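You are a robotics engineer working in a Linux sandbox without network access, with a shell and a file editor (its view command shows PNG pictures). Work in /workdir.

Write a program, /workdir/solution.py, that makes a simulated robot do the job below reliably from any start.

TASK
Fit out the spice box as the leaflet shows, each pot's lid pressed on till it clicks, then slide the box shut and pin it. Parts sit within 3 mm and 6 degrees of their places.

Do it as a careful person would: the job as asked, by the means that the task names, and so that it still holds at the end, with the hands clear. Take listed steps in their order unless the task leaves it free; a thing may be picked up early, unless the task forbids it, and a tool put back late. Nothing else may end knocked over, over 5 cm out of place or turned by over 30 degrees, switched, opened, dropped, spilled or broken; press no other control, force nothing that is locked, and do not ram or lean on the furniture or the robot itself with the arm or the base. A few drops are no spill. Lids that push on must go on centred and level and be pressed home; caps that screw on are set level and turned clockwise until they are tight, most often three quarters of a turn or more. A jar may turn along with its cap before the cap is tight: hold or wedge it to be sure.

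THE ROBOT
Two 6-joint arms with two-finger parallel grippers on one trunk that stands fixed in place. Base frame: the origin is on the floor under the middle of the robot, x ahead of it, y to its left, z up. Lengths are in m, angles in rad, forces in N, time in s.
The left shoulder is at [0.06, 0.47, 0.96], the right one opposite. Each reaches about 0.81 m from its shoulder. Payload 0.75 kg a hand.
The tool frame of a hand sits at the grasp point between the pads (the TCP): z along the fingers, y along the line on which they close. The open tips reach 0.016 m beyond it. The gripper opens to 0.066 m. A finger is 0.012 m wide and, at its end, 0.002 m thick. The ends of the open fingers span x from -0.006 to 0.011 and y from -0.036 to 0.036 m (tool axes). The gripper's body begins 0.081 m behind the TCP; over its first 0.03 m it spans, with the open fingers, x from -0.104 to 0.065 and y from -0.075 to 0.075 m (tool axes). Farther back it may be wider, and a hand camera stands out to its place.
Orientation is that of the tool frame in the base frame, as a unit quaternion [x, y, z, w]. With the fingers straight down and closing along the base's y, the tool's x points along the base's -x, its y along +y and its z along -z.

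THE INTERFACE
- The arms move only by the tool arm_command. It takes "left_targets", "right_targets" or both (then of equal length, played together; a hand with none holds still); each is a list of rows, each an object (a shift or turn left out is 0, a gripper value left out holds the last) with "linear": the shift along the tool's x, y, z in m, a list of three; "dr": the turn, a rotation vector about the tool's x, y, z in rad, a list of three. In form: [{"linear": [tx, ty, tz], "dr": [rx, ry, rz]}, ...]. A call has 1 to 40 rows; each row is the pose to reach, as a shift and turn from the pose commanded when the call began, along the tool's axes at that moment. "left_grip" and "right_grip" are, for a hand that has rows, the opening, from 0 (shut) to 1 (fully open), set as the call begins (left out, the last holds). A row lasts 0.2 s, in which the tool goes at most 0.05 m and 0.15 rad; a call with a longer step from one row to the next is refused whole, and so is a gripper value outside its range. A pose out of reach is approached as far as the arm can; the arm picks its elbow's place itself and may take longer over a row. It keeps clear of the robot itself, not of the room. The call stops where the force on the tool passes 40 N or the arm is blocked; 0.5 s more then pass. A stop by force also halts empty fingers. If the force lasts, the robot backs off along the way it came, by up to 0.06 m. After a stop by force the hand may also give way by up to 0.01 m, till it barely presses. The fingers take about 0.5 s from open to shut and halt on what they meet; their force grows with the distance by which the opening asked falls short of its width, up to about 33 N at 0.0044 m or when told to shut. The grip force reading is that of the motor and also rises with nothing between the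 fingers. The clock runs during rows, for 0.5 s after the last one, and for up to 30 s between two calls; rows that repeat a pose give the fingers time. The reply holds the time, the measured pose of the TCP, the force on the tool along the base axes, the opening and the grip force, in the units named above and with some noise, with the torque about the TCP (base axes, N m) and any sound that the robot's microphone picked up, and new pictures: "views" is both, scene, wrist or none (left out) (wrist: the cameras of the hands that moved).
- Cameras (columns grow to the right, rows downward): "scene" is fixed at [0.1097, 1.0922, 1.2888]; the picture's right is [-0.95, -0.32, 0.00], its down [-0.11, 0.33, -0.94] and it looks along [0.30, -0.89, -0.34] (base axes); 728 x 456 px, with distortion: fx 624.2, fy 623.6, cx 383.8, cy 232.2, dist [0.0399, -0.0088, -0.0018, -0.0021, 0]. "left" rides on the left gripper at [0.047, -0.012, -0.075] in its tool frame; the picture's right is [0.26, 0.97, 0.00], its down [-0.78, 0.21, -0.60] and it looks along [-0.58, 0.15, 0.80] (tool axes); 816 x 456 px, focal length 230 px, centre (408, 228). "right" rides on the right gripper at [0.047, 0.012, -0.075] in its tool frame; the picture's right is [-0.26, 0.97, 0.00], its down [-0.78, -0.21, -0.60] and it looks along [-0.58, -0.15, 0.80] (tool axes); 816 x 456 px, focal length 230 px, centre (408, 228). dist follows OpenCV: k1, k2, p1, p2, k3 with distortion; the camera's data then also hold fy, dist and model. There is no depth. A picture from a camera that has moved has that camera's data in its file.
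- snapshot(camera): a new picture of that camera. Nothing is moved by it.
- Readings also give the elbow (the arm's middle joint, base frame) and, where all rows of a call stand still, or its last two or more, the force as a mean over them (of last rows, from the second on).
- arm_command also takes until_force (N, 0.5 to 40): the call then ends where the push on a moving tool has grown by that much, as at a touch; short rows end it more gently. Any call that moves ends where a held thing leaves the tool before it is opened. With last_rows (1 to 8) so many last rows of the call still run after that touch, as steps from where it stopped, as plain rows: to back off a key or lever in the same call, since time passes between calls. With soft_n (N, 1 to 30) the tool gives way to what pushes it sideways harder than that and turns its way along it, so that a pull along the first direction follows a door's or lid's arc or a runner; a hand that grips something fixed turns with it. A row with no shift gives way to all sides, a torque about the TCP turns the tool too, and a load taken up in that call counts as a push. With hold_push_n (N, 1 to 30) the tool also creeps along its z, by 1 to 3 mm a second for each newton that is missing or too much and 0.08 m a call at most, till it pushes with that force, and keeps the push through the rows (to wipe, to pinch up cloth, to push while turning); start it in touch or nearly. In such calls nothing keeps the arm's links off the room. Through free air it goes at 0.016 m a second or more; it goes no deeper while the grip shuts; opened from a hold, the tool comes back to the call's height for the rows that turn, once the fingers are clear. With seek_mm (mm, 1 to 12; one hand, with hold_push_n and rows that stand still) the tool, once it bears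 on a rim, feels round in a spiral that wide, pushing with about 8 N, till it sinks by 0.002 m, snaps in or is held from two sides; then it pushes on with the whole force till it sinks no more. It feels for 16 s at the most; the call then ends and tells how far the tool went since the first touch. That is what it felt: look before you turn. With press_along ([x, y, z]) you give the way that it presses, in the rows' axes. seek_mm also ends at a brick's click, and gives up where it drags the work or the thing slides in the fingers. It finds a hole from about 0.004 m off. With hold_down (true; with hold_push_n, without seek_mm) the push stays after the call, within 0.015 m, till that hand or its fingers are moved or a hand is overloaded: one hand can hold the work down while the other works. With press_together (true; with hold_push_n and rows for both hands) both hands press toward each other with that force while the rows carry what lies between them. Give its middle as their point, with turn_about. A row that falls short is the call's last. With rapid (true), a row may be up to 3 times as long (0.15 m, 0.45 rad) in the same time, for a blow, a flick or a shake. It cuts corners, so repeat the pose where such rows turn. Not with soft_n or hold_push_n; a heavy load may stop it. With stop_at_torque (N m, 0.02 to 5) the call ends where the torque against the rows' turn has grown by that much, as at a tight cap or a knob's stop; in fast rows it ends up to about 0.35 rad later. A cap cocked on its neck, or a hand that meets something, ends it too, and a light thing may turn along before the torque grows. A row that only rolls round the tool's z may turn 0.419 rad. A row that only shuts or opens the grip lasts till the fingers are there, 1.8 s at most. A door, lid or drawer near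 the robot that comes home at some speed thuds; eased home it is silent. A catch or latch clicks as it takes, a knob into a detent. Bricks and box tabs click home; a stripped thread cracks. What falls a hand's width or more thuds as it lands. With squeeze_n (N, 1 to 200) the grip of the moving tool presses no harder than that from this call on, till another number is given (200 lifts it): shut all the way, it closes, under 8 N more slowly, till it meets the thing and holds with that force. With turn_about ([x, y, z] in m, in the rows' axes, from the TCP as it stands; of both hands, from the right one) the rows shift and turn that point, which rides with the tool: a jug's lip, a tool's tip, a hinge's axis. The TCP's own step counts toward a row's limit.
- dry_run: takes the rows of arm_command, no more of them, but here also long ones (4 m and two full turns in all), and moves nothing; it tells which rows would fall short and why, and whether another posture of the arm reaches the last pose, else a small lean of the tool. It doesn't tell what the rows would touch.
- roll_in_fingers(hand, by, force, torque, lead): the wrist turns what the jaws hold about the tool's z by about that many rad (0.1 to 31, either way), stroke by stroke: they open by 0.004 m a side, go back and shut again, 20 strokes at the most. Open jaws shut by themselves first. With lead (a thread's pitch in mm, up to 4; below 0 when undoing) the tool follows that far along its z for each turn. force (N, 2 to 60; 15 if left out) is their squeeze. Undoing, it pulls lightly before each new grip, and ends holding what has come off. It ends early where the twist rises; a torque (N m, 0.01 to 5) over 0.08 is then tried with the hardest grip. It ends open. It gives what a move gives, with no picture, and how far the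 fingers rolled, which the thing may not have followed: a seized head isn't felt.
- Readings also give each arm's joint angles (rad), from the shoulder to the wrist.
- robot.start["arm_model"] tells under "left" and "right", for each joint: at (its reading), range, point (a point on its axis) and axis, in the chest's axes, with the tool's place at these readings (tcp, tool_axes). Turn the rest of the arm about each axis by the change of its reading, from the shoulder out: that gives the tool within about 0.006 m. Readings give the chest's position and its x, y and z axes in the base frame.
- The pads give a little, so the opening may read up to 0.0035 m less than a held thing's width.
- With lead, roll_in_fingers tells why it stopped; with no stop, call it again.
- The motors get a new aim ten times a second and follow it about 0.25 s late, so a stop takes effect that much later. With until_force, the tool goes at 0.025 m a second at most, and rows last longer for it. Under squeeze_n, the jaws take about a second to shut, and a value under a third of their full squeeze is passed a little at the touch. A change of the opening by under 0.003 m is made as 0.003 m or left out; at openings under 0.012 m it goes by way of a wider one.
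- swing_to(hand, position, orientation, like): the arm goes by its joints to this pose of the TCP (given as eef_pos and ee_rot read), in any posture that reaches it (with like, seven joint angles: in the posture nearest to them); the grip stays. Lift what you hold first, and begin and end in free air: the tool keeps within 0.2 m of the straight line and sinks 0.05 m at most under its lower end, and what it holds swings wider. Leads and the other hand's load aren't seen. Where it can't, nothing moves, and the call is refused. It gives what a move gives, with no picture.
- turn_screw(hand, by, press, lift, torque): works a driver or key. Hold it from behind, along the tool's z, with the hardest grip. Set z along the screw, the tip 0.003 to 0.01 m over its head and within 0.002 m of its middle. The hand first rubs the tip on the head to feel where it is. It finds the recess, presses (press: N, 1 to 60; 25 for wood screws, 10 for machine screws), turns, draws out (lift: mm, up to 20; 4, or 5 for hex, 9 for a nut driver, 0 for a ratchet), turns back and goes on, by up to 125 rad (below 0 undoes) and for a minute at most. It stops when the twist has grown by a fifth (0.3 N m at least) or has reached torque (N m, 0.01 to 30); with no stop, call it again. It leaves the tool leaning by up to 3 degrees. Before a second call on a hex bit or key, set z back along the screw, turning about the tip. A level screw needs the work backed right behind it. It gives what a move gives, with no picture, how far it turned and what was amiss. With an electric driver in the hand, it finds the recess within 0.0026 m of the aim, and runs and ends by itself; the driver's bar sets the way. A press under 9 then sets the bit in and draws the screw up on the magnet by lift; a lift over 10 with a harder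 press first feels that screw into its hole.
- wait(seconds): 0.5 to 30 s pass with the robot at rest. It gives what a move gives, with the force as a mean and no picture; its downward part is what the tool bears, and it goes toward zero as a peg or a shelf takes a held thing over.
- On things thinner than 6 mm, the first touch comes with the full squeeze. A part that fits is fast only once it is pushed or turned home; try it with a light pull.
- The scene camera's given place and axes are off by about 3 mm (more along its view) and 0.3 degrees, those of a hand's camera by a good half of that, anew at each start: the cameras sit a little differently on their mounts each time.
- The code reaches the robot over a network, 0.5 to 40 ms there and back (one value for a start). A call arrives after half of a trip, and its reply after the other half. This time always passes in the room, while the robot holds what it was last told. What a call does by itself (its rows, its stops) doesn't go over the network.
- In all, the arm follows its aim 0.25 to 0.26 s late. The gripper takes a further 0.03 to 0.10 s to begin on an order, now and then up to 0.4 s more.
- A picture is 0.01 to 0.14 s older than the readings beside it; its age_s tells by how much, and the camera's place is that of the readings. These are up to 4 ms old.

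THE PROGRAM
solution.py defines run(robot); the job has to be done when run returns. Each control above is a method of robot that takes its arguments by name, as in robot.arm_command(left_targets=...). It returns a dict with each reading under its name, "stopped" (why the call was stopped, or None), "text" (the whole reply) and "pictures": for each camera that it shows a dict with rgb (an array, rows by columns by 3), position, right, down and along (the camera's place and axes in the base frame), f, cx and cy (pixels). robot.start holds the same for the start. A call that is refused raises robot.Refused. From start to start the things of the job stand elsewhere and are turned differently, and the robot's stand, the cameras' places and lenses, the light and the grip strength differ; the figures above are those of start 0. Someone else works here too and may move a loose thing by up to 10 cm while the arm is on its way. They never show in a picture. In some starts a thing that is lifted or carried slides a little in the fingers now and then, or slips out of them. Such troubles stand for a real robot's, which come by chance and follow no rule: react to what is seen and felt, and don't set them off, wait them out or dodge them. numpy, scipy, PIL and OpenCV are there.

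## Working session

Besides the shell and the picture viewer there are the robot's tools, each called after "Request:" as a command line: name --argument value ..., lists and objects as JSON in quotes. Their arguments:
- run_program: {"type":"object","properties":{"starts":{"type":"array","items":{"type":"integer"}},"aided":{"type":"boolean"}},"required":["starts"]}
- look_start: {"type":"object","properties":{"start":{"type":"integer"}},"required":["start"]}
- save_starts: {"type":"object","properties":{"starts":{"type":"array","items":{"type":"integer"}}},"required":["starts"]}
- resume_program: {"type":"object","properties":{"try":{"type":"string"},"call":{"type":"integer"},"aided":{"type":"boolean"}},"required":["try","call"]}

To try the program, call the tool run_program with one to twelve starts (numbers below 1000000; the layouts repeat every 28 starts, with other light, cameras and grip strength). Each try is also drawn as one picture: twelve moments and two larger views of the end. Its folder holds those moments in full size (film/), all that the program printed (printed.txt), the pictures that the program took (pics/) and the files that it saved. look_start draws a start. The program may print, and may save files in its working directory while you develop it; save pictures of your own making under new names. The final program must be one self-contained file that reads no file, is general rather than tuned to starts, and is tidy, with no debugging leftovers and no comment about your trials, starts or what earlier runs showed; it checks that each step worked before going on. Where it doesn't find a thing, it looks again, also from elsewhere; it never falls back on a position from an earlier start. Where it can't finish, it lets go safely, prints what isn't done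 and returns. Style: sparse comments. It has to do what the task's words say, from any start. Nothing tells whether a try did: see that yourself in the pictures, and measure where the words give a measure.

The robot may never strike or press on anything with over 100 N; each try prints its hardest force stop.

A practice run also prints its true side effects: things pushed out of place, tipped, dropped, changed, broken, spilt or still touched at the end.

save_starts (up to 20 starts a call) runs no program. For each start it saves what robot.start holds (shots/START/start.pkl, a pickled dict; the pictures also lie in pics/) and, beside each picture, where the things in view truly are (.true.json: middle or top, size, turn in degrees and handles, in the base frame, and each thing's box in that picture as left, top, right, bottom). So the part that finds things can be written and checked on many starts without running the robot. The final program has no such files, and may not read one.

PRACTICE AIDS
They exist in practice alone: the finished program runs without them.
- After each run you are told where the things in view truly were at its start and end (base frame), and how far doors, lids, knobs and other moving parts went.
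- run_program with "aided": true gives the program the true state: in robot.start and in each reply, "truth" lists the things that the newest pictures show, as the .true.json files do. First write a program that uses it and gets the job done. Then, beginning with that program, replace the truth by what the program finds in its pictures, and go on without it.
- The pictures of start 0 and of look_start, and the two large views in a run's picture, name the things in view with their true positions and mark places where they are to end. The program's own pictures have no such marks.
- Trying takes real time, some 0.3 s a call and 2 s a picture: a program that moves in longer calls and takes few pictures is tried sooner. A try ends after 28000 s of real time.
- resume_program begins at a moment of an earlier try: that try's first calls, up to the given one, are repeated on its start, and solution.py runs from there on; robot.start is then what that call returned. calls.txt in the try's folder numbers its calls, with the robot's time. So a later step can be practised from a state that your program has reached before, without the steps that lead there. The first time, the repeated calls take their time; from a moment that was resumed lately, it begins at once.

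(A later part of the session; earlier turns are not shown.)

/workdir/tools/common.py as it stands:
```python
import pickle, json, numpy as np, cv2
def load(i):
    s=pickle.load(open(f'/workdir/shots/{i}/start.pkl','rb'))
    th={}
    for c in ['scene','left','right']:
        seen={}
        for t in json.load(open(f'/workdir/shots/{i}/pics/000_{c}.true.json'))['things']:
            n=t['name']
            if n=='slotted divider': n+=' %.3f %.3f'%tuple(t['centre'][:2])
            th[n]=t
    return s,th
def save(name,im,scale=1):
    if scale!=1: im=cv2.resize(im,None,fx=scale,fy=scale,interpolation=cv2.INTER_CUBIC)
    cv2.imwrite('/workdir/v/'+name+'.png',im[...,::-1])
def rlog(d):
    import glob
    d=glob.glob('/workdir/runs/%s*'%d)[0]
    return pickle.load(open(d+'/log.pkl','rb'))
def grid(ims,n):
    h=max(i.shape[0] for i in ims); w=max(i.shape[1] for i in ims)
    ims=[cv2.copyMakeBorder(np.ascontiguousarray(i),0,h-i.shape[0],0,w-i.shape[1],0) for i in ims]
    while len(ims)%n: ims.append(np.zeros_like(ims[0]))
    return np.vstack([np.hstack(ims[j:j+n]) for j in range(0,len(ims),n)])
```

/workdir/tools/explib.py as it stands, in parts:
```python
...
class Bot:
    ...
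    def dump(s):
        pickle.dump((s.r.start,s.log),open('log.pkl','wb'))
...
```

View /workdir/v/a.png

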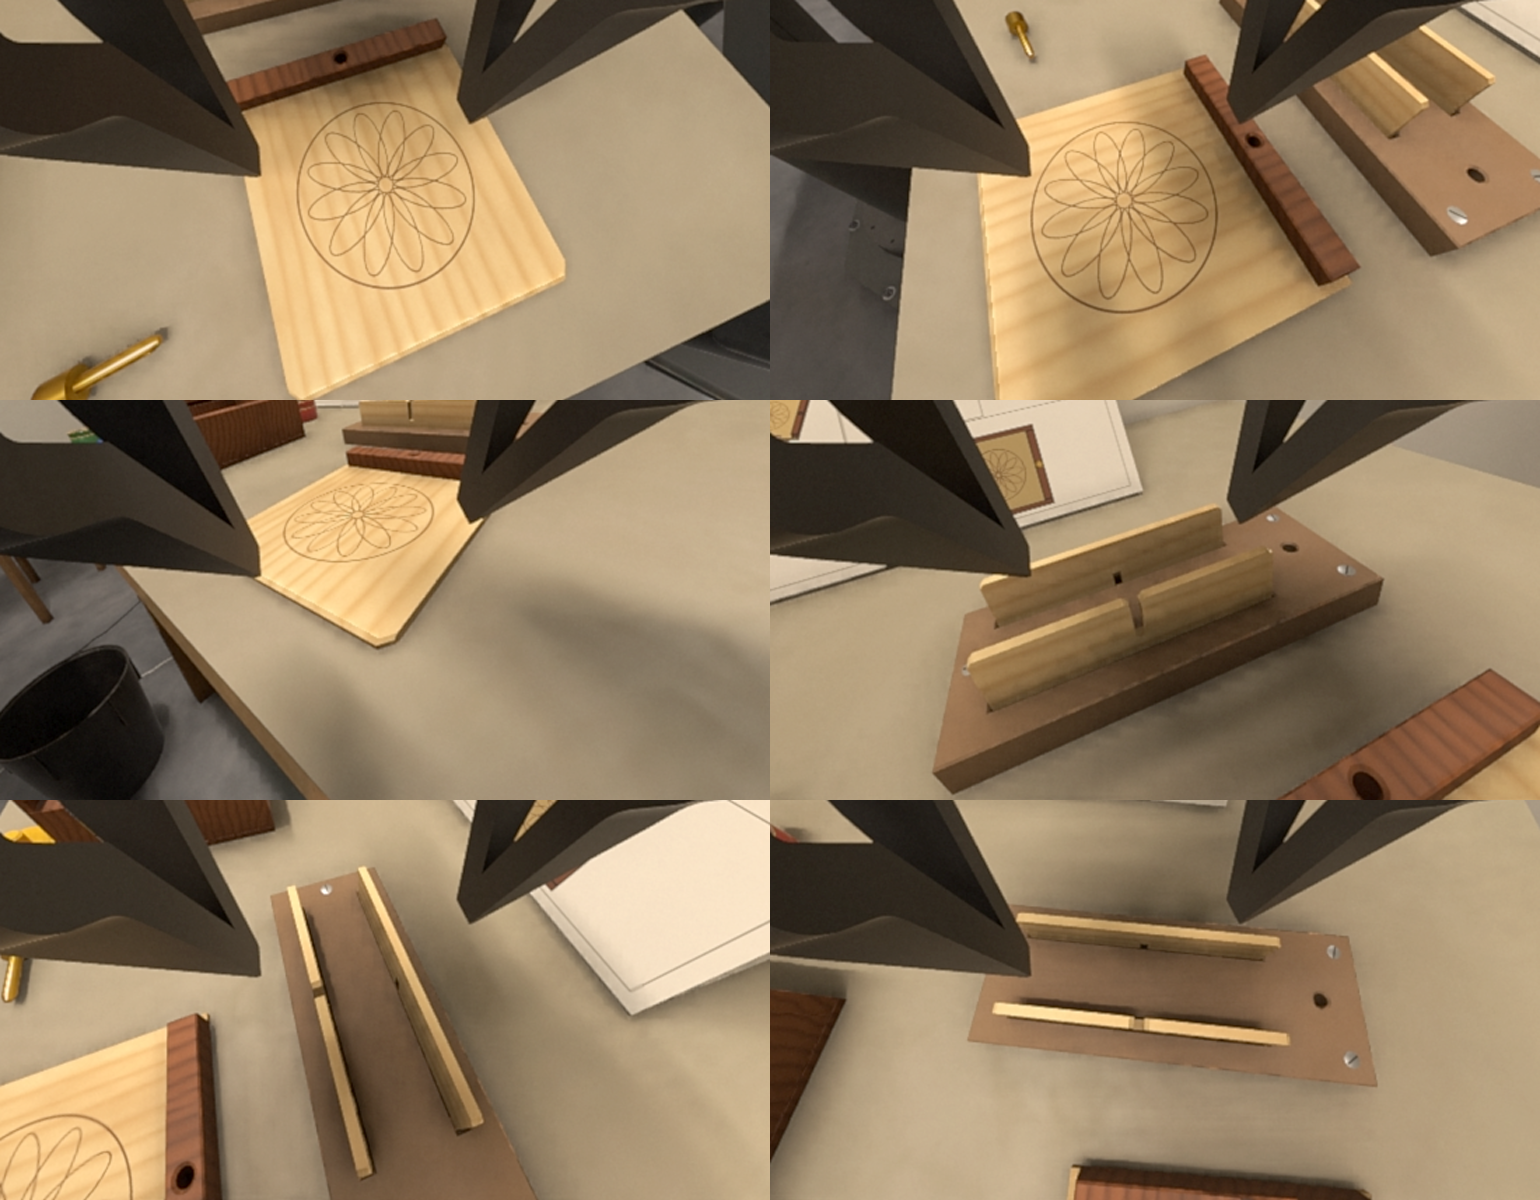

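View /workdir/v/b.png

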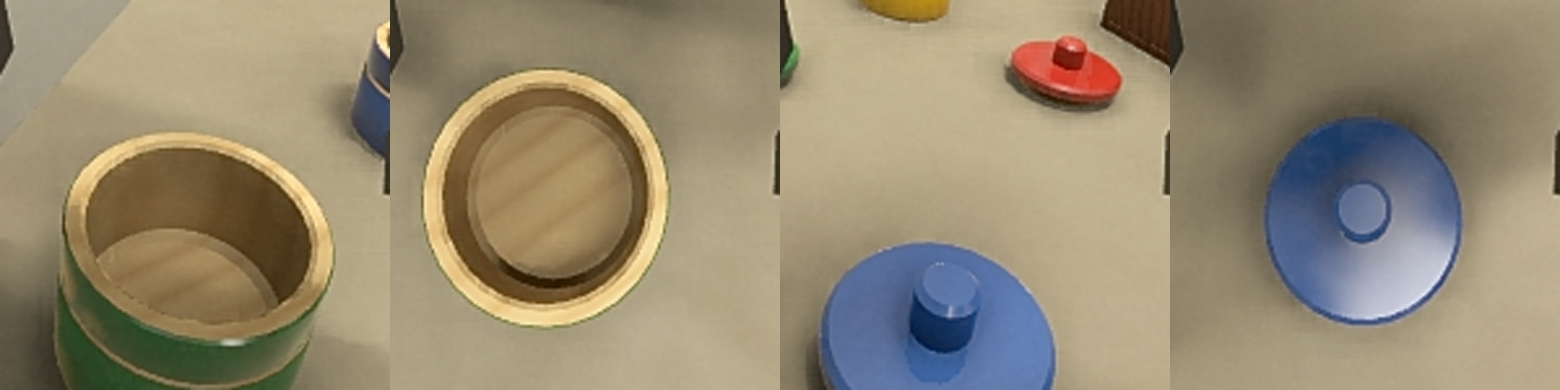

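```bash
cd /workdir; mkdir -p src; cat > src/00_head.py <<'E'
"""Fit out the spice box: dividers, pots, pot lids, sliding lid and pin."""
import cv2
import numpy as np
from scipy.ndimage import gaussian_filter1d
from scipy.spatial.transform import Rotation

MM = 0.001
DEG = np.pi / 180
UP = np.array([0.0, 0.0, 1.0])
RNG = np.random.default_rng(0)


# ---------------------------------------------------------------- geometry

def unit(v):
    v = np.asarray(v, float)
    return v / np.maximum(np.linalg.norm(v, axis=-1, keepdims=True), 1e-12)


def wrap(a):
    return (a + np.pi) % (2 * np.pi) - np.pi


def rot(v):
    return cv2.Rodrigues(np.array(v, float))[0]


def rotvec(R):
    return Rotation.from_matrix(R[:3, :3]).as_rotvec()


def frame(p=(0, 0, 0), R=None):
    T = np.eye(4)
    T[:3, 3] = p
    if R is not None:
        T[:3, :3] = R
    return T


def upright(x, y, z, yaw=0.0):
    return frame((x, y, z), rot((0, 0, yaw)))


def inv(T):
    return frame(-T[:3, :3].T @ T[:3, 3], T[:3, :3].T)


def apply(T, P):
    return np.asarray(P, float) @ T[:3, :3].T + T[:3, 3]


def nudge(d):
    return frame(d[:3], rot(d[3:]))


def twist(T):
    return np.r_[T[:3, 3], rotvec(T)]


def yaw_of(T):
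    return np.arctan2(T[1, 0], T[0, 0])


def shifted(T, d):
    return frame(T[:3, 3] + d, T[:3, :3])


def heading(a):
    return np.array([np.cos(a), np.sin(a), 0.0])
E
cat > tools/fit0.py <<'E'
exec(open('/workdir/src/00_head.py').read())
import sys; sys.path.insert(0,'/workdir/tools')
from common import *
F=229.7
def camT(p): return frame(p['position'],np.array(Rotation.from_matrix(np.c_[p['right'],p['down'],p['along']]).as_matrix()))
def proj(P): return np.c_[F*P[:,0]/P[:,2]+407.5,F*P[:,1]/P[:,2]+227.5]
def hidden(P,eye,solids,eps=0.0004):
    d=eye-P; d=np.where(abs(d)<1e-9,1e-9,d); out=np.zeros(len(P),bool)
    for lo,hi in solids:
        a=(np.array(lo)+eps-P)/d; b=(np.array(hi)-eps-P)/d
        t0=np.minimum(a,b).max(1); t1=np.maximum(a,b).min(1)
        out|=(t0<t1)&(t1>0)&(t0<1)
    return out
def sample(lines,step=0.004,ns=None):
    P=[];T=[];I=[];N=[]
    for k,(a,b) in enumerate(lines):
        a=np.array(a,float);b=np.array(b,float); n=ns[k] if ns else max(1,int(np.linalg.norm(b-a)/step)); N.append(n)
        t=(np.arange(n)+.5)/n; P.append(a+t[:,None]*(b-a)); T.append(np.tile(unit(b-a),(n,1))); I+=[k]*n
    return np.vstack(P),np.vstack(T),np.array(I),N
def peaks(img,u,n,L,K=4,half=3):
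    s=np.arange(-L-3,L+3.01,.5); t=np.c_[-n[:,1],n[:,0]]; acc=0
    for o in np.arange(-half,half+.1):
        q=(u+o*t)[:,None]+s[None,:,None]*n[:,None]
        acc=acc+cv2.remap(img,q[...,0].astype('f'),q[...,1].astype('f'),cv2.INTER_LINEAR,borderMode=cv2.BORDER_REPLICATE)
    g=np.linalg.norm(gaussian_filter1d(acc/(2*half+1),1.2,axis=1,order=1),axis=2)*2
    m=np.where((g[:,1:-1]>g[:,:-2])&(g[:,1:-1]>=g[:,2:])&(abs(s[1:-1])<=L),g[:,1:-1],0)
    k=np.argsort(-m,1)[:,:K]; r=np.arange(len(u))[:,None]
    a,b,c=g[r,k],g[r,k+1],g[r,k+2]
    off=s[k+1]+.25*(a-c)/np.minimum(a-2*b+c,-1e-9)
    return np.clip(off,-99,99),m[r,k]
def fingermask(rgb):
    f=cv2.GaussianBlur(rgb.astype('f'),(0,0),1.5)
    m=((f.max(2)<75)&((f[...,0]-f[...,1])<0.22*f[...,0]+1)).astype('u1')
    m=cv2.morphologyEx(m,cv2.MORPH_OPEN,np.ones((7,7)))
    return cv2.dilate(m,np.ones((9,9)))>0
def visible(X,P,T,solids,mask):
    C=apply(X,P); ok=C[:,2]>0.02; u=proj(C); d=proj(apply(X,P+T*1e-4))-u
    ok&=(u[:,0]>4)&(u[:,0]<811)&(u[:,1]>4)&(u[:,1]<451)&~hidden(P,inv(X)[:3,3],solids)
    ok[ok]=~mask[u[ok,1].astype(int),u[ok,0].astype(int)]
    d=unit(d); return ok,u,np.c_[-d[:,1],d[:,0]]
def jac(X,P,n):
    u=proj(apply(X,P)); return np.array([((proj(apply(X@nudge(e*1e-5),P))-u)*n).sum(1)/1e-5 for e in np.eye(6)]).T
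def fit(rgb,X,lines,solids,sig=(.01,.01,.01,.05,.05,.05),Ls=(25,10,4,3),mask=None):
    img=np.sqrt(rgb.astype('f')*255); mask=fingermask(rgb) if mask is None else mask
    P,T,I,_=sample(lines); W=np.diag(1/np.array(sig)**2)
    for L in Ls:
        ok,u,n=visible(X,P,T,solids,mask); u,n=u[ok],n[ok]
        off,g=peaks(img,u,n,L); J=jac(X,P[ok],n); w=g/(g+6)*(g/np.maximum(g.max(1,keepdims=True),1e-6))**.5
        sg=max(.6,L/12); d=np.zeros(6)
        if L>4:
            pr=(w**3).ravel(); pick=RNG.choice(len(pr),(3000,7),p=pr/pr.sum()); Ji=J[pick//4]; o=off.ravel()[pick]
            D=np.linalg.solve(Ji.transpose(0,2,1)@Ji+W,(Ji*o[...,None]).sum(1)[...,None])[...,0]
            sc=(w*np.exp(-.5*(((D@J.T)[...,None]-off)/sg)**2)).max(2).sum(1)
            d=D[sc.argmax()]
        for it in range(8):
            e=w*np.exp(-.5*(((J@d)[:,None]-off)/sg)**2); k=e.argmax(1); r=np.arange(len(k)); ww=e[r,k]
            d=np.linalg.solve(J.T@(ww[:,None]*J)+W*.1,J.T@(ww*off[r,k]))
        X=X@nudge(d)
    res=off[r,k]-J@d
    return X,dict(q=ww.mean(),n=len(ww),rms=np.sqrt((ww*res**2).sum()/ww.sum()))
def overlay(rgb,X,lines,solids,s=2,gam=.7):
    im=cv2.resize(((rgb/255.)**gam*255).astype('u1'),None,fx=s,fy=s,interpolation=cv2.INTER_CUBIC)
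    P,T,I,_=sample(lines,.002); ok,u,n=visible(X,P,T,solids,np.zeros((456,816),bool))
    for q in u[ok]: cv2.circle(im,tuple(np.round(((q+.5)*s-.5)*16).astype(int)),10,(0,255,255),-1,cv2.LINE_AA,4)
    return im
def rectify(rgb,X,o,a,b,ra,rb,res=0.0002,gam=.7,tick=5):
    A,B=np.meshgrid(np.arange(ra[0],ra[1],res),np.arange(rb[1],rb[0],-res))
    u=proj(apply(X,np.array(o)+A.reshape(-1,1)*np.array(a)+B.reshape(-1,1)*np.array(b))).reshape(*A.shape,2).astype('f')
    im=cv2.remap(((rgb/255.)**gam*255).astype('u1'),u[...,0],u[...,1],cv2.INTER_CUBIC)
    for v in range(int(np.ceil(ra[0]*1000)),int(ra[1]*1000)+1):
        x=int(round((v*MM-ra[0])/res)); cv2.line(im,(x,0),(x,10 if v%tick==0 else 4),(0,255,255),1)
        if v%tick==0: cv2.putText(im,str(v),(x-8,22),0,.38,(0,255,255),1,cv2.LINE_AA)
    for v in range(int(np.ceil(rb[0]*1000)),int(rb[1]*1000)+1):
        y=int(round((rb[1]-v*MM)/res)); cv2.line(im,(0,y),(10 if v%tick==0 else 4,y),(0,255,255),1)
        if v%tick==0: cv2.putText(im,str(v),(12,y+4),0,.38,(0,255,255),1,cv2.LINE_AA)
    return im
def boxmodel(L=.147,W=.142,H=.069,t=.008,te=.013,he=.058,fl=.005,tx=.008):
    a,b=L/2,W/2; ls=[]
    for s in(1,-1):
        ls+=[((-a,s*b,H),(a,s*b,H)),((-a,s*b,0),(a,s*b,0)),((-a+tx,s*(b-t),H),(a,s*(b-t),H)),((-a,s*b,0),(-a,s*b,H)),((a,s*b,0),(a,s*b,H)),((s*a,-b,0),(s*a,b,0)),((a,s*b,H),(a,s*(b-t),H)),((-a+tx,s*(b-t),fl),(a-te,s*(b-t),fl))]
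    ls+=[((-a,-b,H),(-a,b,H)),((-a+tx,t-b,H),(-a+tx,b-t,H)),((a,t-b,he),(a,b-t,he)),((a-te,t-b,he),(a-te,b-t,he)),((a-te,t-b,fl),(a-te,b-t,fl)),((-a+tx,t-b,fl),(-a+tx,b-t,fl))]
    so=[((-a,-b,0),(a,b,fl)),((-a,-b,0),(a,t-b,H)),((-a,b-t,0),(a,b,H)),((-a,-b,0),(tx-a,b,H)),((a-te,-b,0),(a,b,he))]
    return ls,so
def bundle(views,model,par,free,iters=6,L=3):
    """views: [rgb,X]; refine poses and shape parameters together"""
    par=dict(par); ns=sample(model(**par)[0])[3]
    imgs=[(np.sqrt(v[0].astype('f')*255),fingermask(v[0])) for v in views]; m=len(free)
    for it in range(iters):
        ls,so=model(**par); P,T,I,_=sample(ls,ns=ns)
        dP=[(sample(model(**{**par,k:par[k]+1e-5})[0],ns=ns)[0]-P) for k in free]
        H=np.eye(m+6*len(views))*1e3; g0=np.zeros(len(H)); rs=[]
        for j,(v,(img,mask)) in enumerate(zip(views,imgs)):
            X=v[1]; ok,u,n=visible(X,P,T,so,mask); u,n=u[ok],n[ok]
            off,g=peaks(img,u,n,L); w=g/(g+6)*(g/np.maximum(g.max(1,keepdims=True),1e-6))**.5
            e=w*np.exp(-.5*(off/(2 if it<iters/2 else .8))**2); k=e.argmax(1); r=np.arange(len(k)); ww=e[r,k]; o=off[r,k]
            J=np.zeros((len(k),len(H))); J[:,m+6*j:m+6*j+6]=jac(X,P[ok],n)
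            for i,d in enumerate(dP): J[:,i]=((proj(apply(X,(P+d)[ok]))-u)*n).sum(1)/1e-5
            H+=J.T@(ww[:,None]*J); g0+=J.T@(ww*o); rs.append(np.sqrt((ww*o*o).sum()/ww.sum()))
        d=np.linalg.solve(H,g0)
        for i,k in enumerate(free): par[k]+=d[i]
        for j,v in enumerate(views): v[1]=v[1]@nudge(d[m+6*j:m+6*j+6])
    print({k:round(float(v)*1000,2) for k,v in par.items()},np.round(rs,2))
    return par
def truthT(t): return upright(*t['centre'][:2],0.74,t['yaw']*DEG)
def views_of(run,tags,name,hand='right'):
    st,L=rlog(run); out=[]
    t=[t for t in st['truth'] if t['name']==name][0]
    for tag,r,c in L:
        if tag in tags and hand in r.get('pictures',{}):
            p=r['pictures'][hand]; out.append([p['rgb'],inv(camT(p))@truthT(t),r,truthT(t)])
    return out
E
cat > t.py <<'E'
exec(open('tools/fit0.py').read())
V=views_of('004',['box'],'spice box')+views_of('005',['box','end','rib'],'spice box')
ls,so=boxmodel()
for v in V:
    X0=v[1]; v[1],q=fit(v[0],X0,ls,so)
    c=camT(v[2]['pictures']['right']); ct=v[3]@inv(v[1])
    print(q,np.round((ct[:3,3]-c[:3,3])*1000,1),np.round(rotvec(ct@inv(c))/DEG,1))
par=bundle(V,boxmodel,dict(L=.147,W=.142,H=.069,t=.008,te=.013,he=.058,fl=.005,tx=.008),['L','H','t','te','he','fl','tx'],10,4)
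pickle.dump(V,open('v/boxviews.pkl','wb'))
ls,so=boxmodel(**par)
save('a',grid([overlay(V[i][0],V[i][1],ls,so,1) for i in (0,3,8,11,12,14)],2))
E
time python3 t.py
```

```text
{'q': np.float64(0.48655720921758655), 'n': 294, 'rms': np.float64(0.3730823778825338)} [ 1.1 -1.5  2.8] [1.3 0.5 0. ]
{'q': np.float64(0.5583669420269347), 'n': 299, 'rms': np.float64(0.3436624932731637)} [0.  0.4 1.1] [ 1.2  0.2 -0. ]
{'q': np.float64(0.5060804288300916), 'n': 269, 'rms': np.float64(0.3834182673877383)} [1.2 0.2 0.3] [ 1.2  0.8 -0. ]
{'q': np.float64(0.44274822966607075), 'n': 303, 'rms': np.float64(0.38088009501595427)} [ 1.1 -2.3  3.2] [ 1.3  0.5 -0. ]
{'q': np.float64(0.4204028385261544), 'n': 271, 'rms': np.float64(0.3967255056812872)} [ 0.9 -7.3  4.9] [2.6 1.  0.1]
{'q': np.float64(0.40201595826599557), 'n': 228, 'rms': np.float64(0.4001156186495656)} [ 1.4 -2.3  2.1] [0.9 0.8 0.1]
{'q': np.float64(0.49669384937109035), 'n': 229, 'rms': np.float64(0.3438152061127149)} [ 1.5 -0.7  2.1] [ 1.   0.6 -0.1]
{'q': np.float64(0.5089287963598293), 'n': 214, 'rms': np.float64(0.42215480302298536)} [-0.2  0.   0.4] [ 1.1  0.6 -0.2]
{'q': np.float64(0.5002684365627321), 'n': 327, 'rms': np.float64(0.3881003106375334)} [-0.1 -2.6  2. ] [ 1.5  1.6 -3.2]
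{'q': np.float64(0.44075364845396725), 'n': 305, 'rms': np.float64(0.3572614320437597)} [-0.1 -5.5  4.2] [ 1.6  1.6 -3.1]
{'q': np.float64(0.49975388705580304), 'n': 336, 'rms': np.float64(0.3805695574401237)} [ 1.9 -3.   1.7] [ 1.3  2.2 -2.7]
{'q': np.float64(0.577097062918894), 'n': 308, 'rms': np.float64(0.3778071508569508)} [-0.6 -4.3 -0.5] [ 1.6  2.  -2.9]
{'q': np.float64(0.5399947199474745), 'n': 355, 'rms': np.float64(0.3914604529492643)} [-3.4 -1.2  2.2] [ 0.5  1.4 -2.7]
{'q': np.float64(0.5420936108588525), 'n': 354, 'rms': np.float64(0.37073689858733766)} [-2.  -4.1  2.8] [ 1.5  1.2 -2. ]
{'q': np.float64(0.4753622046429115), 'n': 171, 'rms': np.float64(0.37759061510971287)} [1.8 1.2 1.1] [ 0.9  1.9 -3.8]
{'q': np.float64(0.4716232402367535), 'n': 175, 'rms': np.float64(0.4226576297241793)} [-1.8 -2.5  0.4] [ 0.7  2.2 -3.1]
{'q': np.float64(0.48232510771974685), 'n': 182, 'rms': np.float64(0.32077176541464303)} [ 7.  -9.6  0.9] [ 3.5  1.9 -3.5]
{'L': 147.38, 'W': 142.0, 'H': 68.7, 't': 8.95, 'te': 14.22, 'he': 55.78, 'fl': 6.61, 'tx': 8.85} [0.25 0.21 0.26 0.23 0.27 0.28 0.27 0.33 0.32 0.36 0.32 0.24 0.27 0.21
 0.29 0.3  0.24]
real	0m3.424s
user	0m5.948s
sys	0m0.279s
```

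View /workdir/v/a.png

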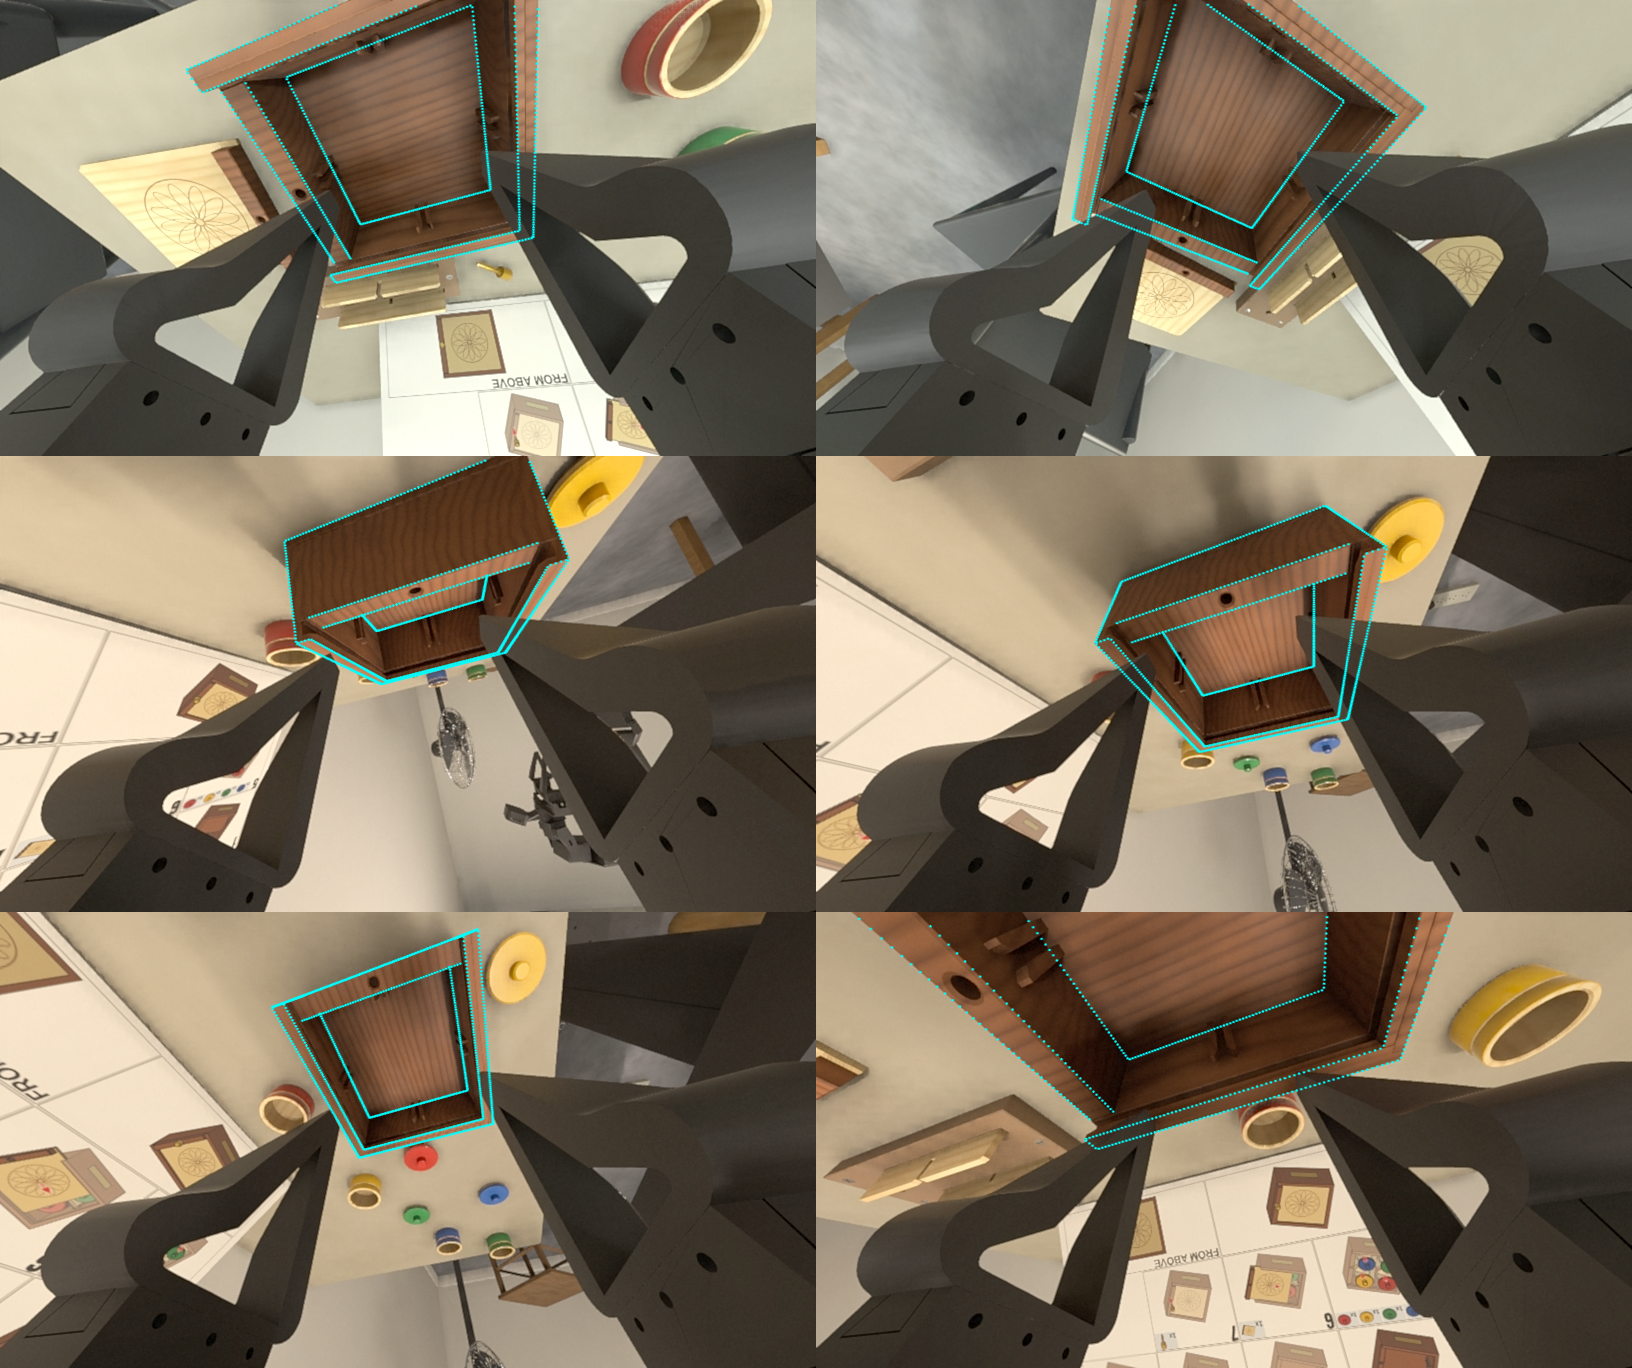

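```bash
cd /workdir; cat > t.py <<'E'
exec(open('tools/fit0.py').read())
V=pickle.load(open('v/boxviews.pkl','rb'))
X,Y,Z=np.eye(3)
r=0.00008
ims=[rectify(V[9][0],V[9][1],(0.0737,0,0),Y,Z,(0.045,0.076),(0.046,0.074),r,.5),
rectify(V[10][0],V[10][1],(0.0737,0,0),Y,Z,(-0.076,-0.045),(0.046,0.074),r,.5),
rectify(V[14][0],V[14][1],(0,0.062,0),X,Z,(0.045,0.076),(0.046,0.074),r,.5),
rectify(V[10][0],V[10][1],(0,0.062,0),X,Z,(0.045,0.076),(0.046,0.074),r,.5),
rectify(V[11][0],V[11][1],(0,0,0.056),Y,X,(-0.015,0.016),(0.052,0.080),r,.5),
rectify(V[14][0],V[14][1],(0,0.057,0),X,Z,(-0.018,0.013),(0.002,0.050),r*1.5,.4),
rectify(V[15][0],V[15][1],(-0.0595,0,0),Y,Z,(-0.015,0.016),(0.002,0.050),r*1.5,.4),
rectify(V[15][0],V[15][1],(-0.0645,0,0),Y,Z,(-0.015,0.016),(0.022,0.070),r*1.5,.4),
]
save('a',grid(ims,4))
E
time python3 t.py
```

```text
real	0m0.400s
user	0m0.665s
sys	0m0.056s
```

View /workdir/v/a.png

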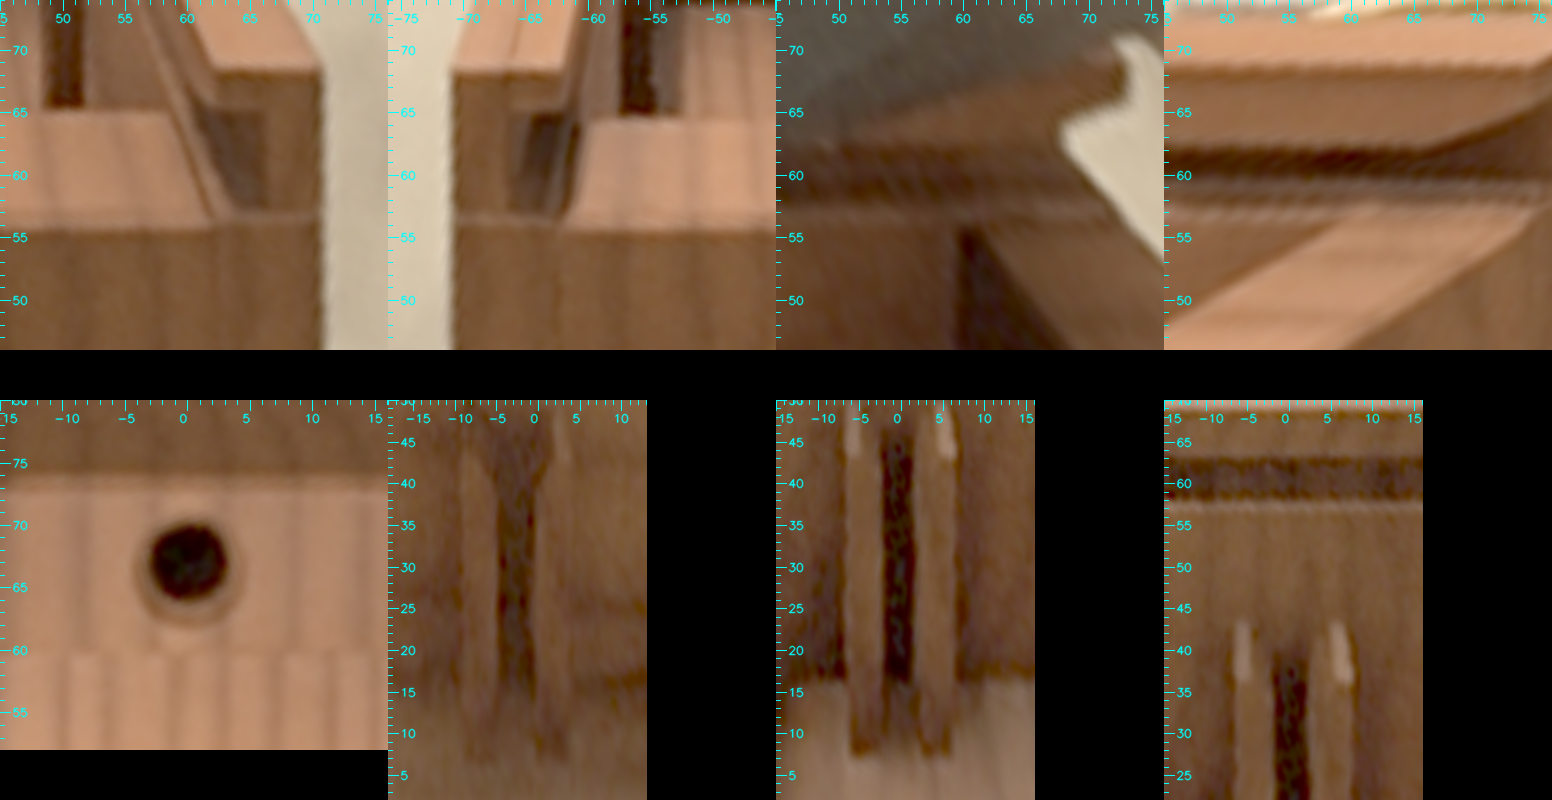

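```bash
cd /workdir; cat >> tools/fit0.py <<'E'
def cuboid(lo,hi):
    ls=[]
    for k in range(3):
        for i in (0,1):
            for j in (0,1):
                a=np.zeros(3); a[(k+1)%3]=(lo,hi)[i][(k+1)%3]; a[(k+2)%3]=(lo,hi)[j][(k+2)%3]; b=a.copy(); a[k]=lo[k]; b[k]=hi[k]; ls.append((a,b))
    return ls
def circle(r,z,c=(0,0),n=40):
    a=np.arange(n+1)*2*np.pi/n; r=r/np.cos(np.pi/n); P=np.c_[c[0]+r*np.cos(a),c[1]+r*np.sin(a),np.full(n+1,z)]
    return list(zip(P[:-1],P[1:]))
def slidmodel(L=.142,W=.131,t=.005,H=.018,bw=.014,bl=.123,cr=.043,cx=-.005,hx=.064,nose=.003,be=0):
    a,b=L/2,W/2
    ls=[((-a+.006,s*b,z),(a,s*b,z)) for s in(1,-1) for z in(0,t)]+[((a,-b,0),(a,b,0)),((-a,.006-b,nose),(-a,b-.006,nose))]
    bar=((a-bw,-bl/2,t),(a-be,bl/2,H))
    ls+=[l for l in cuboid(*bar) if not(l[0][0]>a-.003 and l[0][2]==t and l[1][2]==t)]+circle(cr,t,(cx,0))
    return ls,[((-a+.003,-b,0),(a,b,t)),bar]
def rackmodel(L=.123,t=.004,top=.044,rh=.018,x0=-.035,x1=.035,y0=-.11,y1=.08,d=.04):
    ls=cuboid((x0,y0,0),(x1,y1,rh)); so=[((x0,y0,0),(x1,y1,rh))]
    for s in(-1,1):
        for e in(-1,1):
            x=s*d/2+e*t/2
            ls+=[((x,-L/2+.004,top),(x,L/2-.004,top))]+[((x,k*L/2,rh),(x,k*L/2,top-.004)) for k in(1,-1)]
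        so.append(((s*d/2-t/2,-L/2,0),(s*d/2+t/2,L/2,top)))
    return ls,so
E
cat > t.py <<'E'
exec(open('tools/fit0.py').read())
V=views_of('004',['lid'],'sliding lid')+views_of('005',['slid'],'sliding lid')
ls,so=slidmodel()
for v in V:
    v[1],q=fit(v[0],v[1],ls,so); print(q)
p0=dict(L=.142,W=.131,t=.005,H=.018,bw=.014,bl=.123,cr=.043,cx=-.005,nose=.003,be=0)
par=bundle(V,slidmodel,p0,['L','t','H','bw','bl','cr','cx','nose'],20,5)
ls,so=slidmodel(**par)
X,Y,Z=np.eye(3); r=.00008
ims=[overlay(V[i][0],V[i][1],ls,so,1)[:300,200:600] for i in (0,2,3,5)]
ims+=[rectify(V[5][0],V[5][1],(0,0,0.005),X,Y,(-.076,-.046),(-.072,-.048),r,1),rectify(V[5][0],V[5][1],(0,-.0655,0),X,Z,(-.076,-.046),(-.01,.014),r,1),rectify(V[4][0],V[4][1],(0,0,0.018),Y,X,(-.015,.015),(.052,.076),r,.6),rectify(V[2][0],V[2][1],(0,0,0.005),X,Y,(-.076,-.046),(-.072,-.048),r,1)]
R=views_of('004',['rack'],'slotted divider')+views_of('005',['rack'],'slotted divider')
ls,so=rackmodel()
for v in R:
    v[1]=v[1]@frame((0,.02,0),rot((0,0,np.pi/2))); v[1],q=fit(v[0],v[1],ls,so); print(q)
par=bundle(R,rackmodel,dict(L=.123,t=.004,top=.044,rh=.018,x0=-.035,x1=.035,y0=-.11,y1=.08,d=.04),['t','rh','x0','x1','y0','y1','d'],20,8)
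ls,so=rackmodel(**par)
ims+=[overlay(R[i][0],R[i][1],ls,so,1)[:300,200:600] for i in (0,3,4,5)]
pickle.dump(R,open('v/rackviews.pkl','wb'))
save('a',grid(ims,4))
E
time python3 t.py
```

```text
{'q': np.float64(0.7227186660439864), 'n': 177, 'rms': np.float64(0.28182603078203955)}
{'q': np.float64(0.7161342382928831), 'n': 179, 'rms': np.float64(0.31706079766022616)}
{'q': np.float64(0.699096852958579), 'n': 213, 'rms': np.float64(0.265716322701322)}
{'q': np.float64(0.7118189810877619), 'n': 207, 'rms': np.float64(0.29898110279258405)}
{'q': np.float64(0.7262908293527847), 'n': 92, 'rms': np.float64(0.30390038141932824)}
{'q': np.float64(0.6274340770579213), 'n': 204, 'rms': np.float64(0.3882787324993188)}
{'L': 142.4, 'W': 131.0, 't': 3.37, 'H': 15.24, 'bw': 14.08, 'bl': 122.6, 'cr': 43.14, 'cx': -5.17, 'nose': 1.84, 'be': 0.0} [0.18 0.17 0.16 0.22 0.16 0.33]
{'q': np.float64(0.7180191468703947), 'n': 165, 'rms': np.float64(0.23184924607747465)}
{'q': np.float64(0.6574336599791951), 'n': 155, 'rms': np.float64(0.32589542362446805)}
{'q': np.float64(0.6578643451196092), 'n': 201, 'rms': np.float64(0.32475835463983665)}
{'q': np.float64(0.534079547868564), 'n': 242, 'rms': np.float64(0.3785431456541698)}
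{'q': np.float64(0.634130380802055), 'n': 227, 'rms': np.float64(0.3635386952606988)}
{'q': np.float64(0.6089535941957593), 'n': 239, 'rms': np.float64(0.3755166123976589)}
{'L': 123.0, 't': 4.5, 'top': 44.0, 'rh': 16.57, 'x0': -35.0, 'x1': 35.43, 'y0': -110.4, 'y1': 80.49, 'd': 39.98} [0.2  0.21 0.3  0.22 0.24 0.25]
real	0m2.239s
user	0m3.558s
sys	0m0.104s
```

View /workdir/v/a.png

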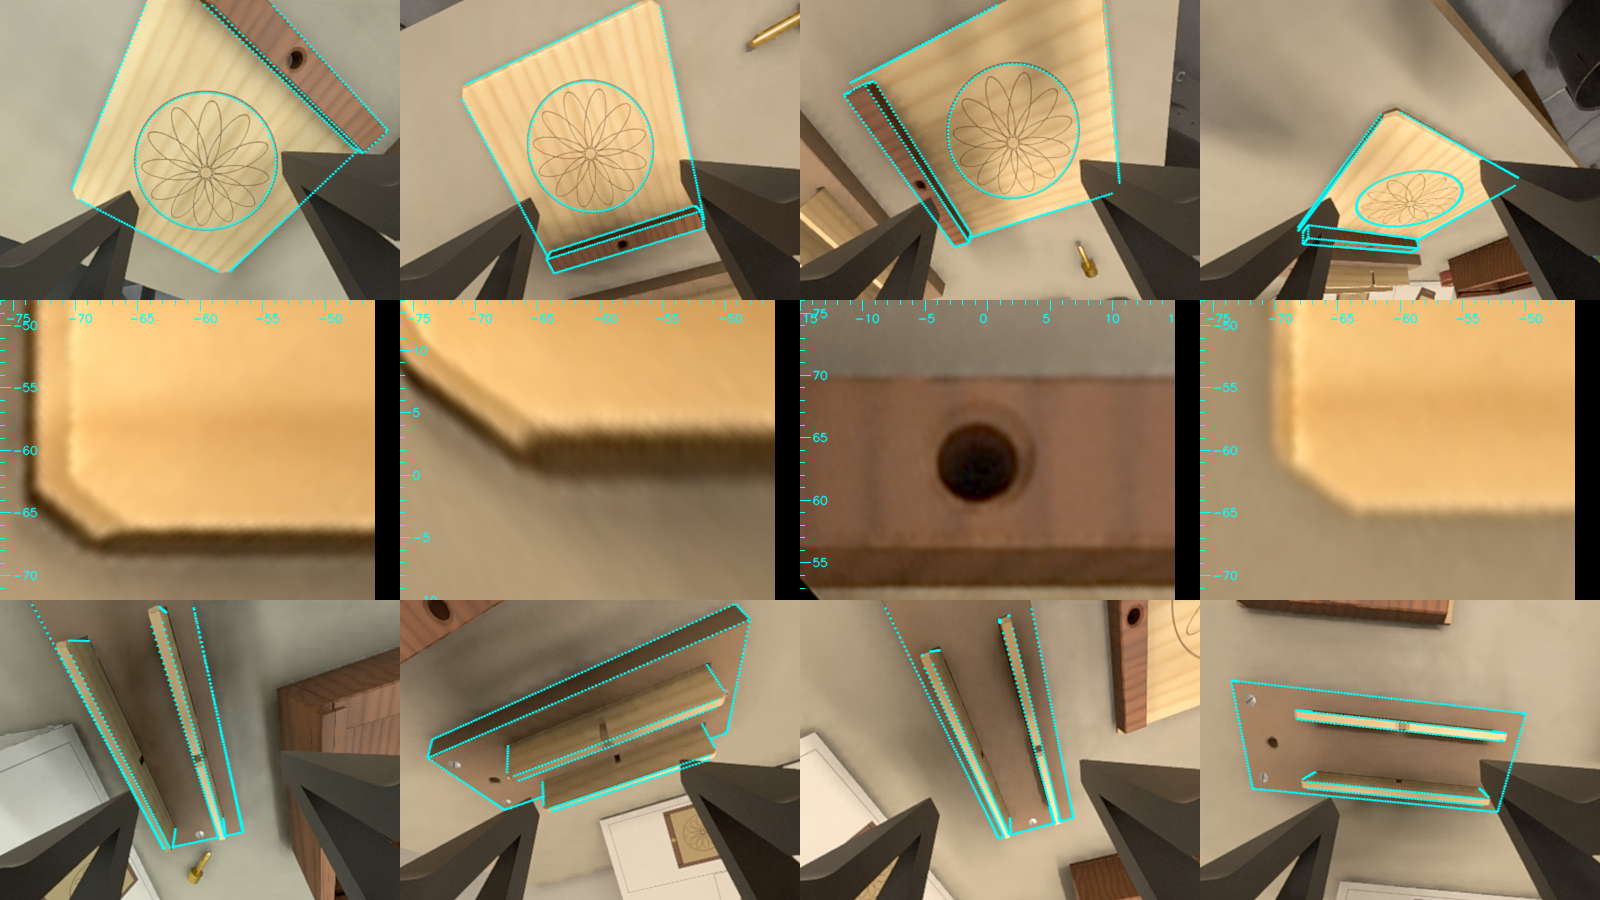

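```bash
cd /workdir; cat > t.py <<'E'
exec(open('tools/fit0.py').read())
st,L=rlog('005')
ims=[]
for t,r,c in L:
    if t=='fing' and 'right' in r['pictures']:
        print(r['right_finger_gap'],r['right_grip_force']); ims.append(((r['pictures']['right']['rgb']/255.)**.6*255).astype('u1'))
save('a',grid([ims[1],ims[3]],2))
for h in('left','right'):
  A=[]
  for i in range(28):
    s,_=load(i); Tt=frame(s[h+'_eef_pos'],Rotation.from_quat(s[h+'_ee_rot']).as_matrix())
    A.append(twist(inv(Tt)@camT(s['pictures'][h])))
  print(h,np.round(np.mean(A,0),5),np.round(np.std(A,0),5))
m=[np.array([load(i)[0]['pictures']['right']['rgb'].max(2)<70 for i in range(28)]).mean(0)]
save('b',(np.dstack([m[0]]*3)*255).astype('u1'))
E
time python3 t.py
```

```text
0.0499 0.1
0.0331 0.0
0.0171 0.1
0.0 26.0
left [ 0.04736 -0.01259 -0.07524 -0.54356 -0.41861  1.26368] [0.00087 0.00088 0.00013 0.00091 0.00136 0.00091]
right [ 0.04712  0.01261 -0.07677 -0.44793 -0.58223  1.75948] [0.00046 0.00048 0.00028 0.00103 0.00146 0.00098]
real	0m0.691s
user	0m0.758s
sys	0m0.114s
```

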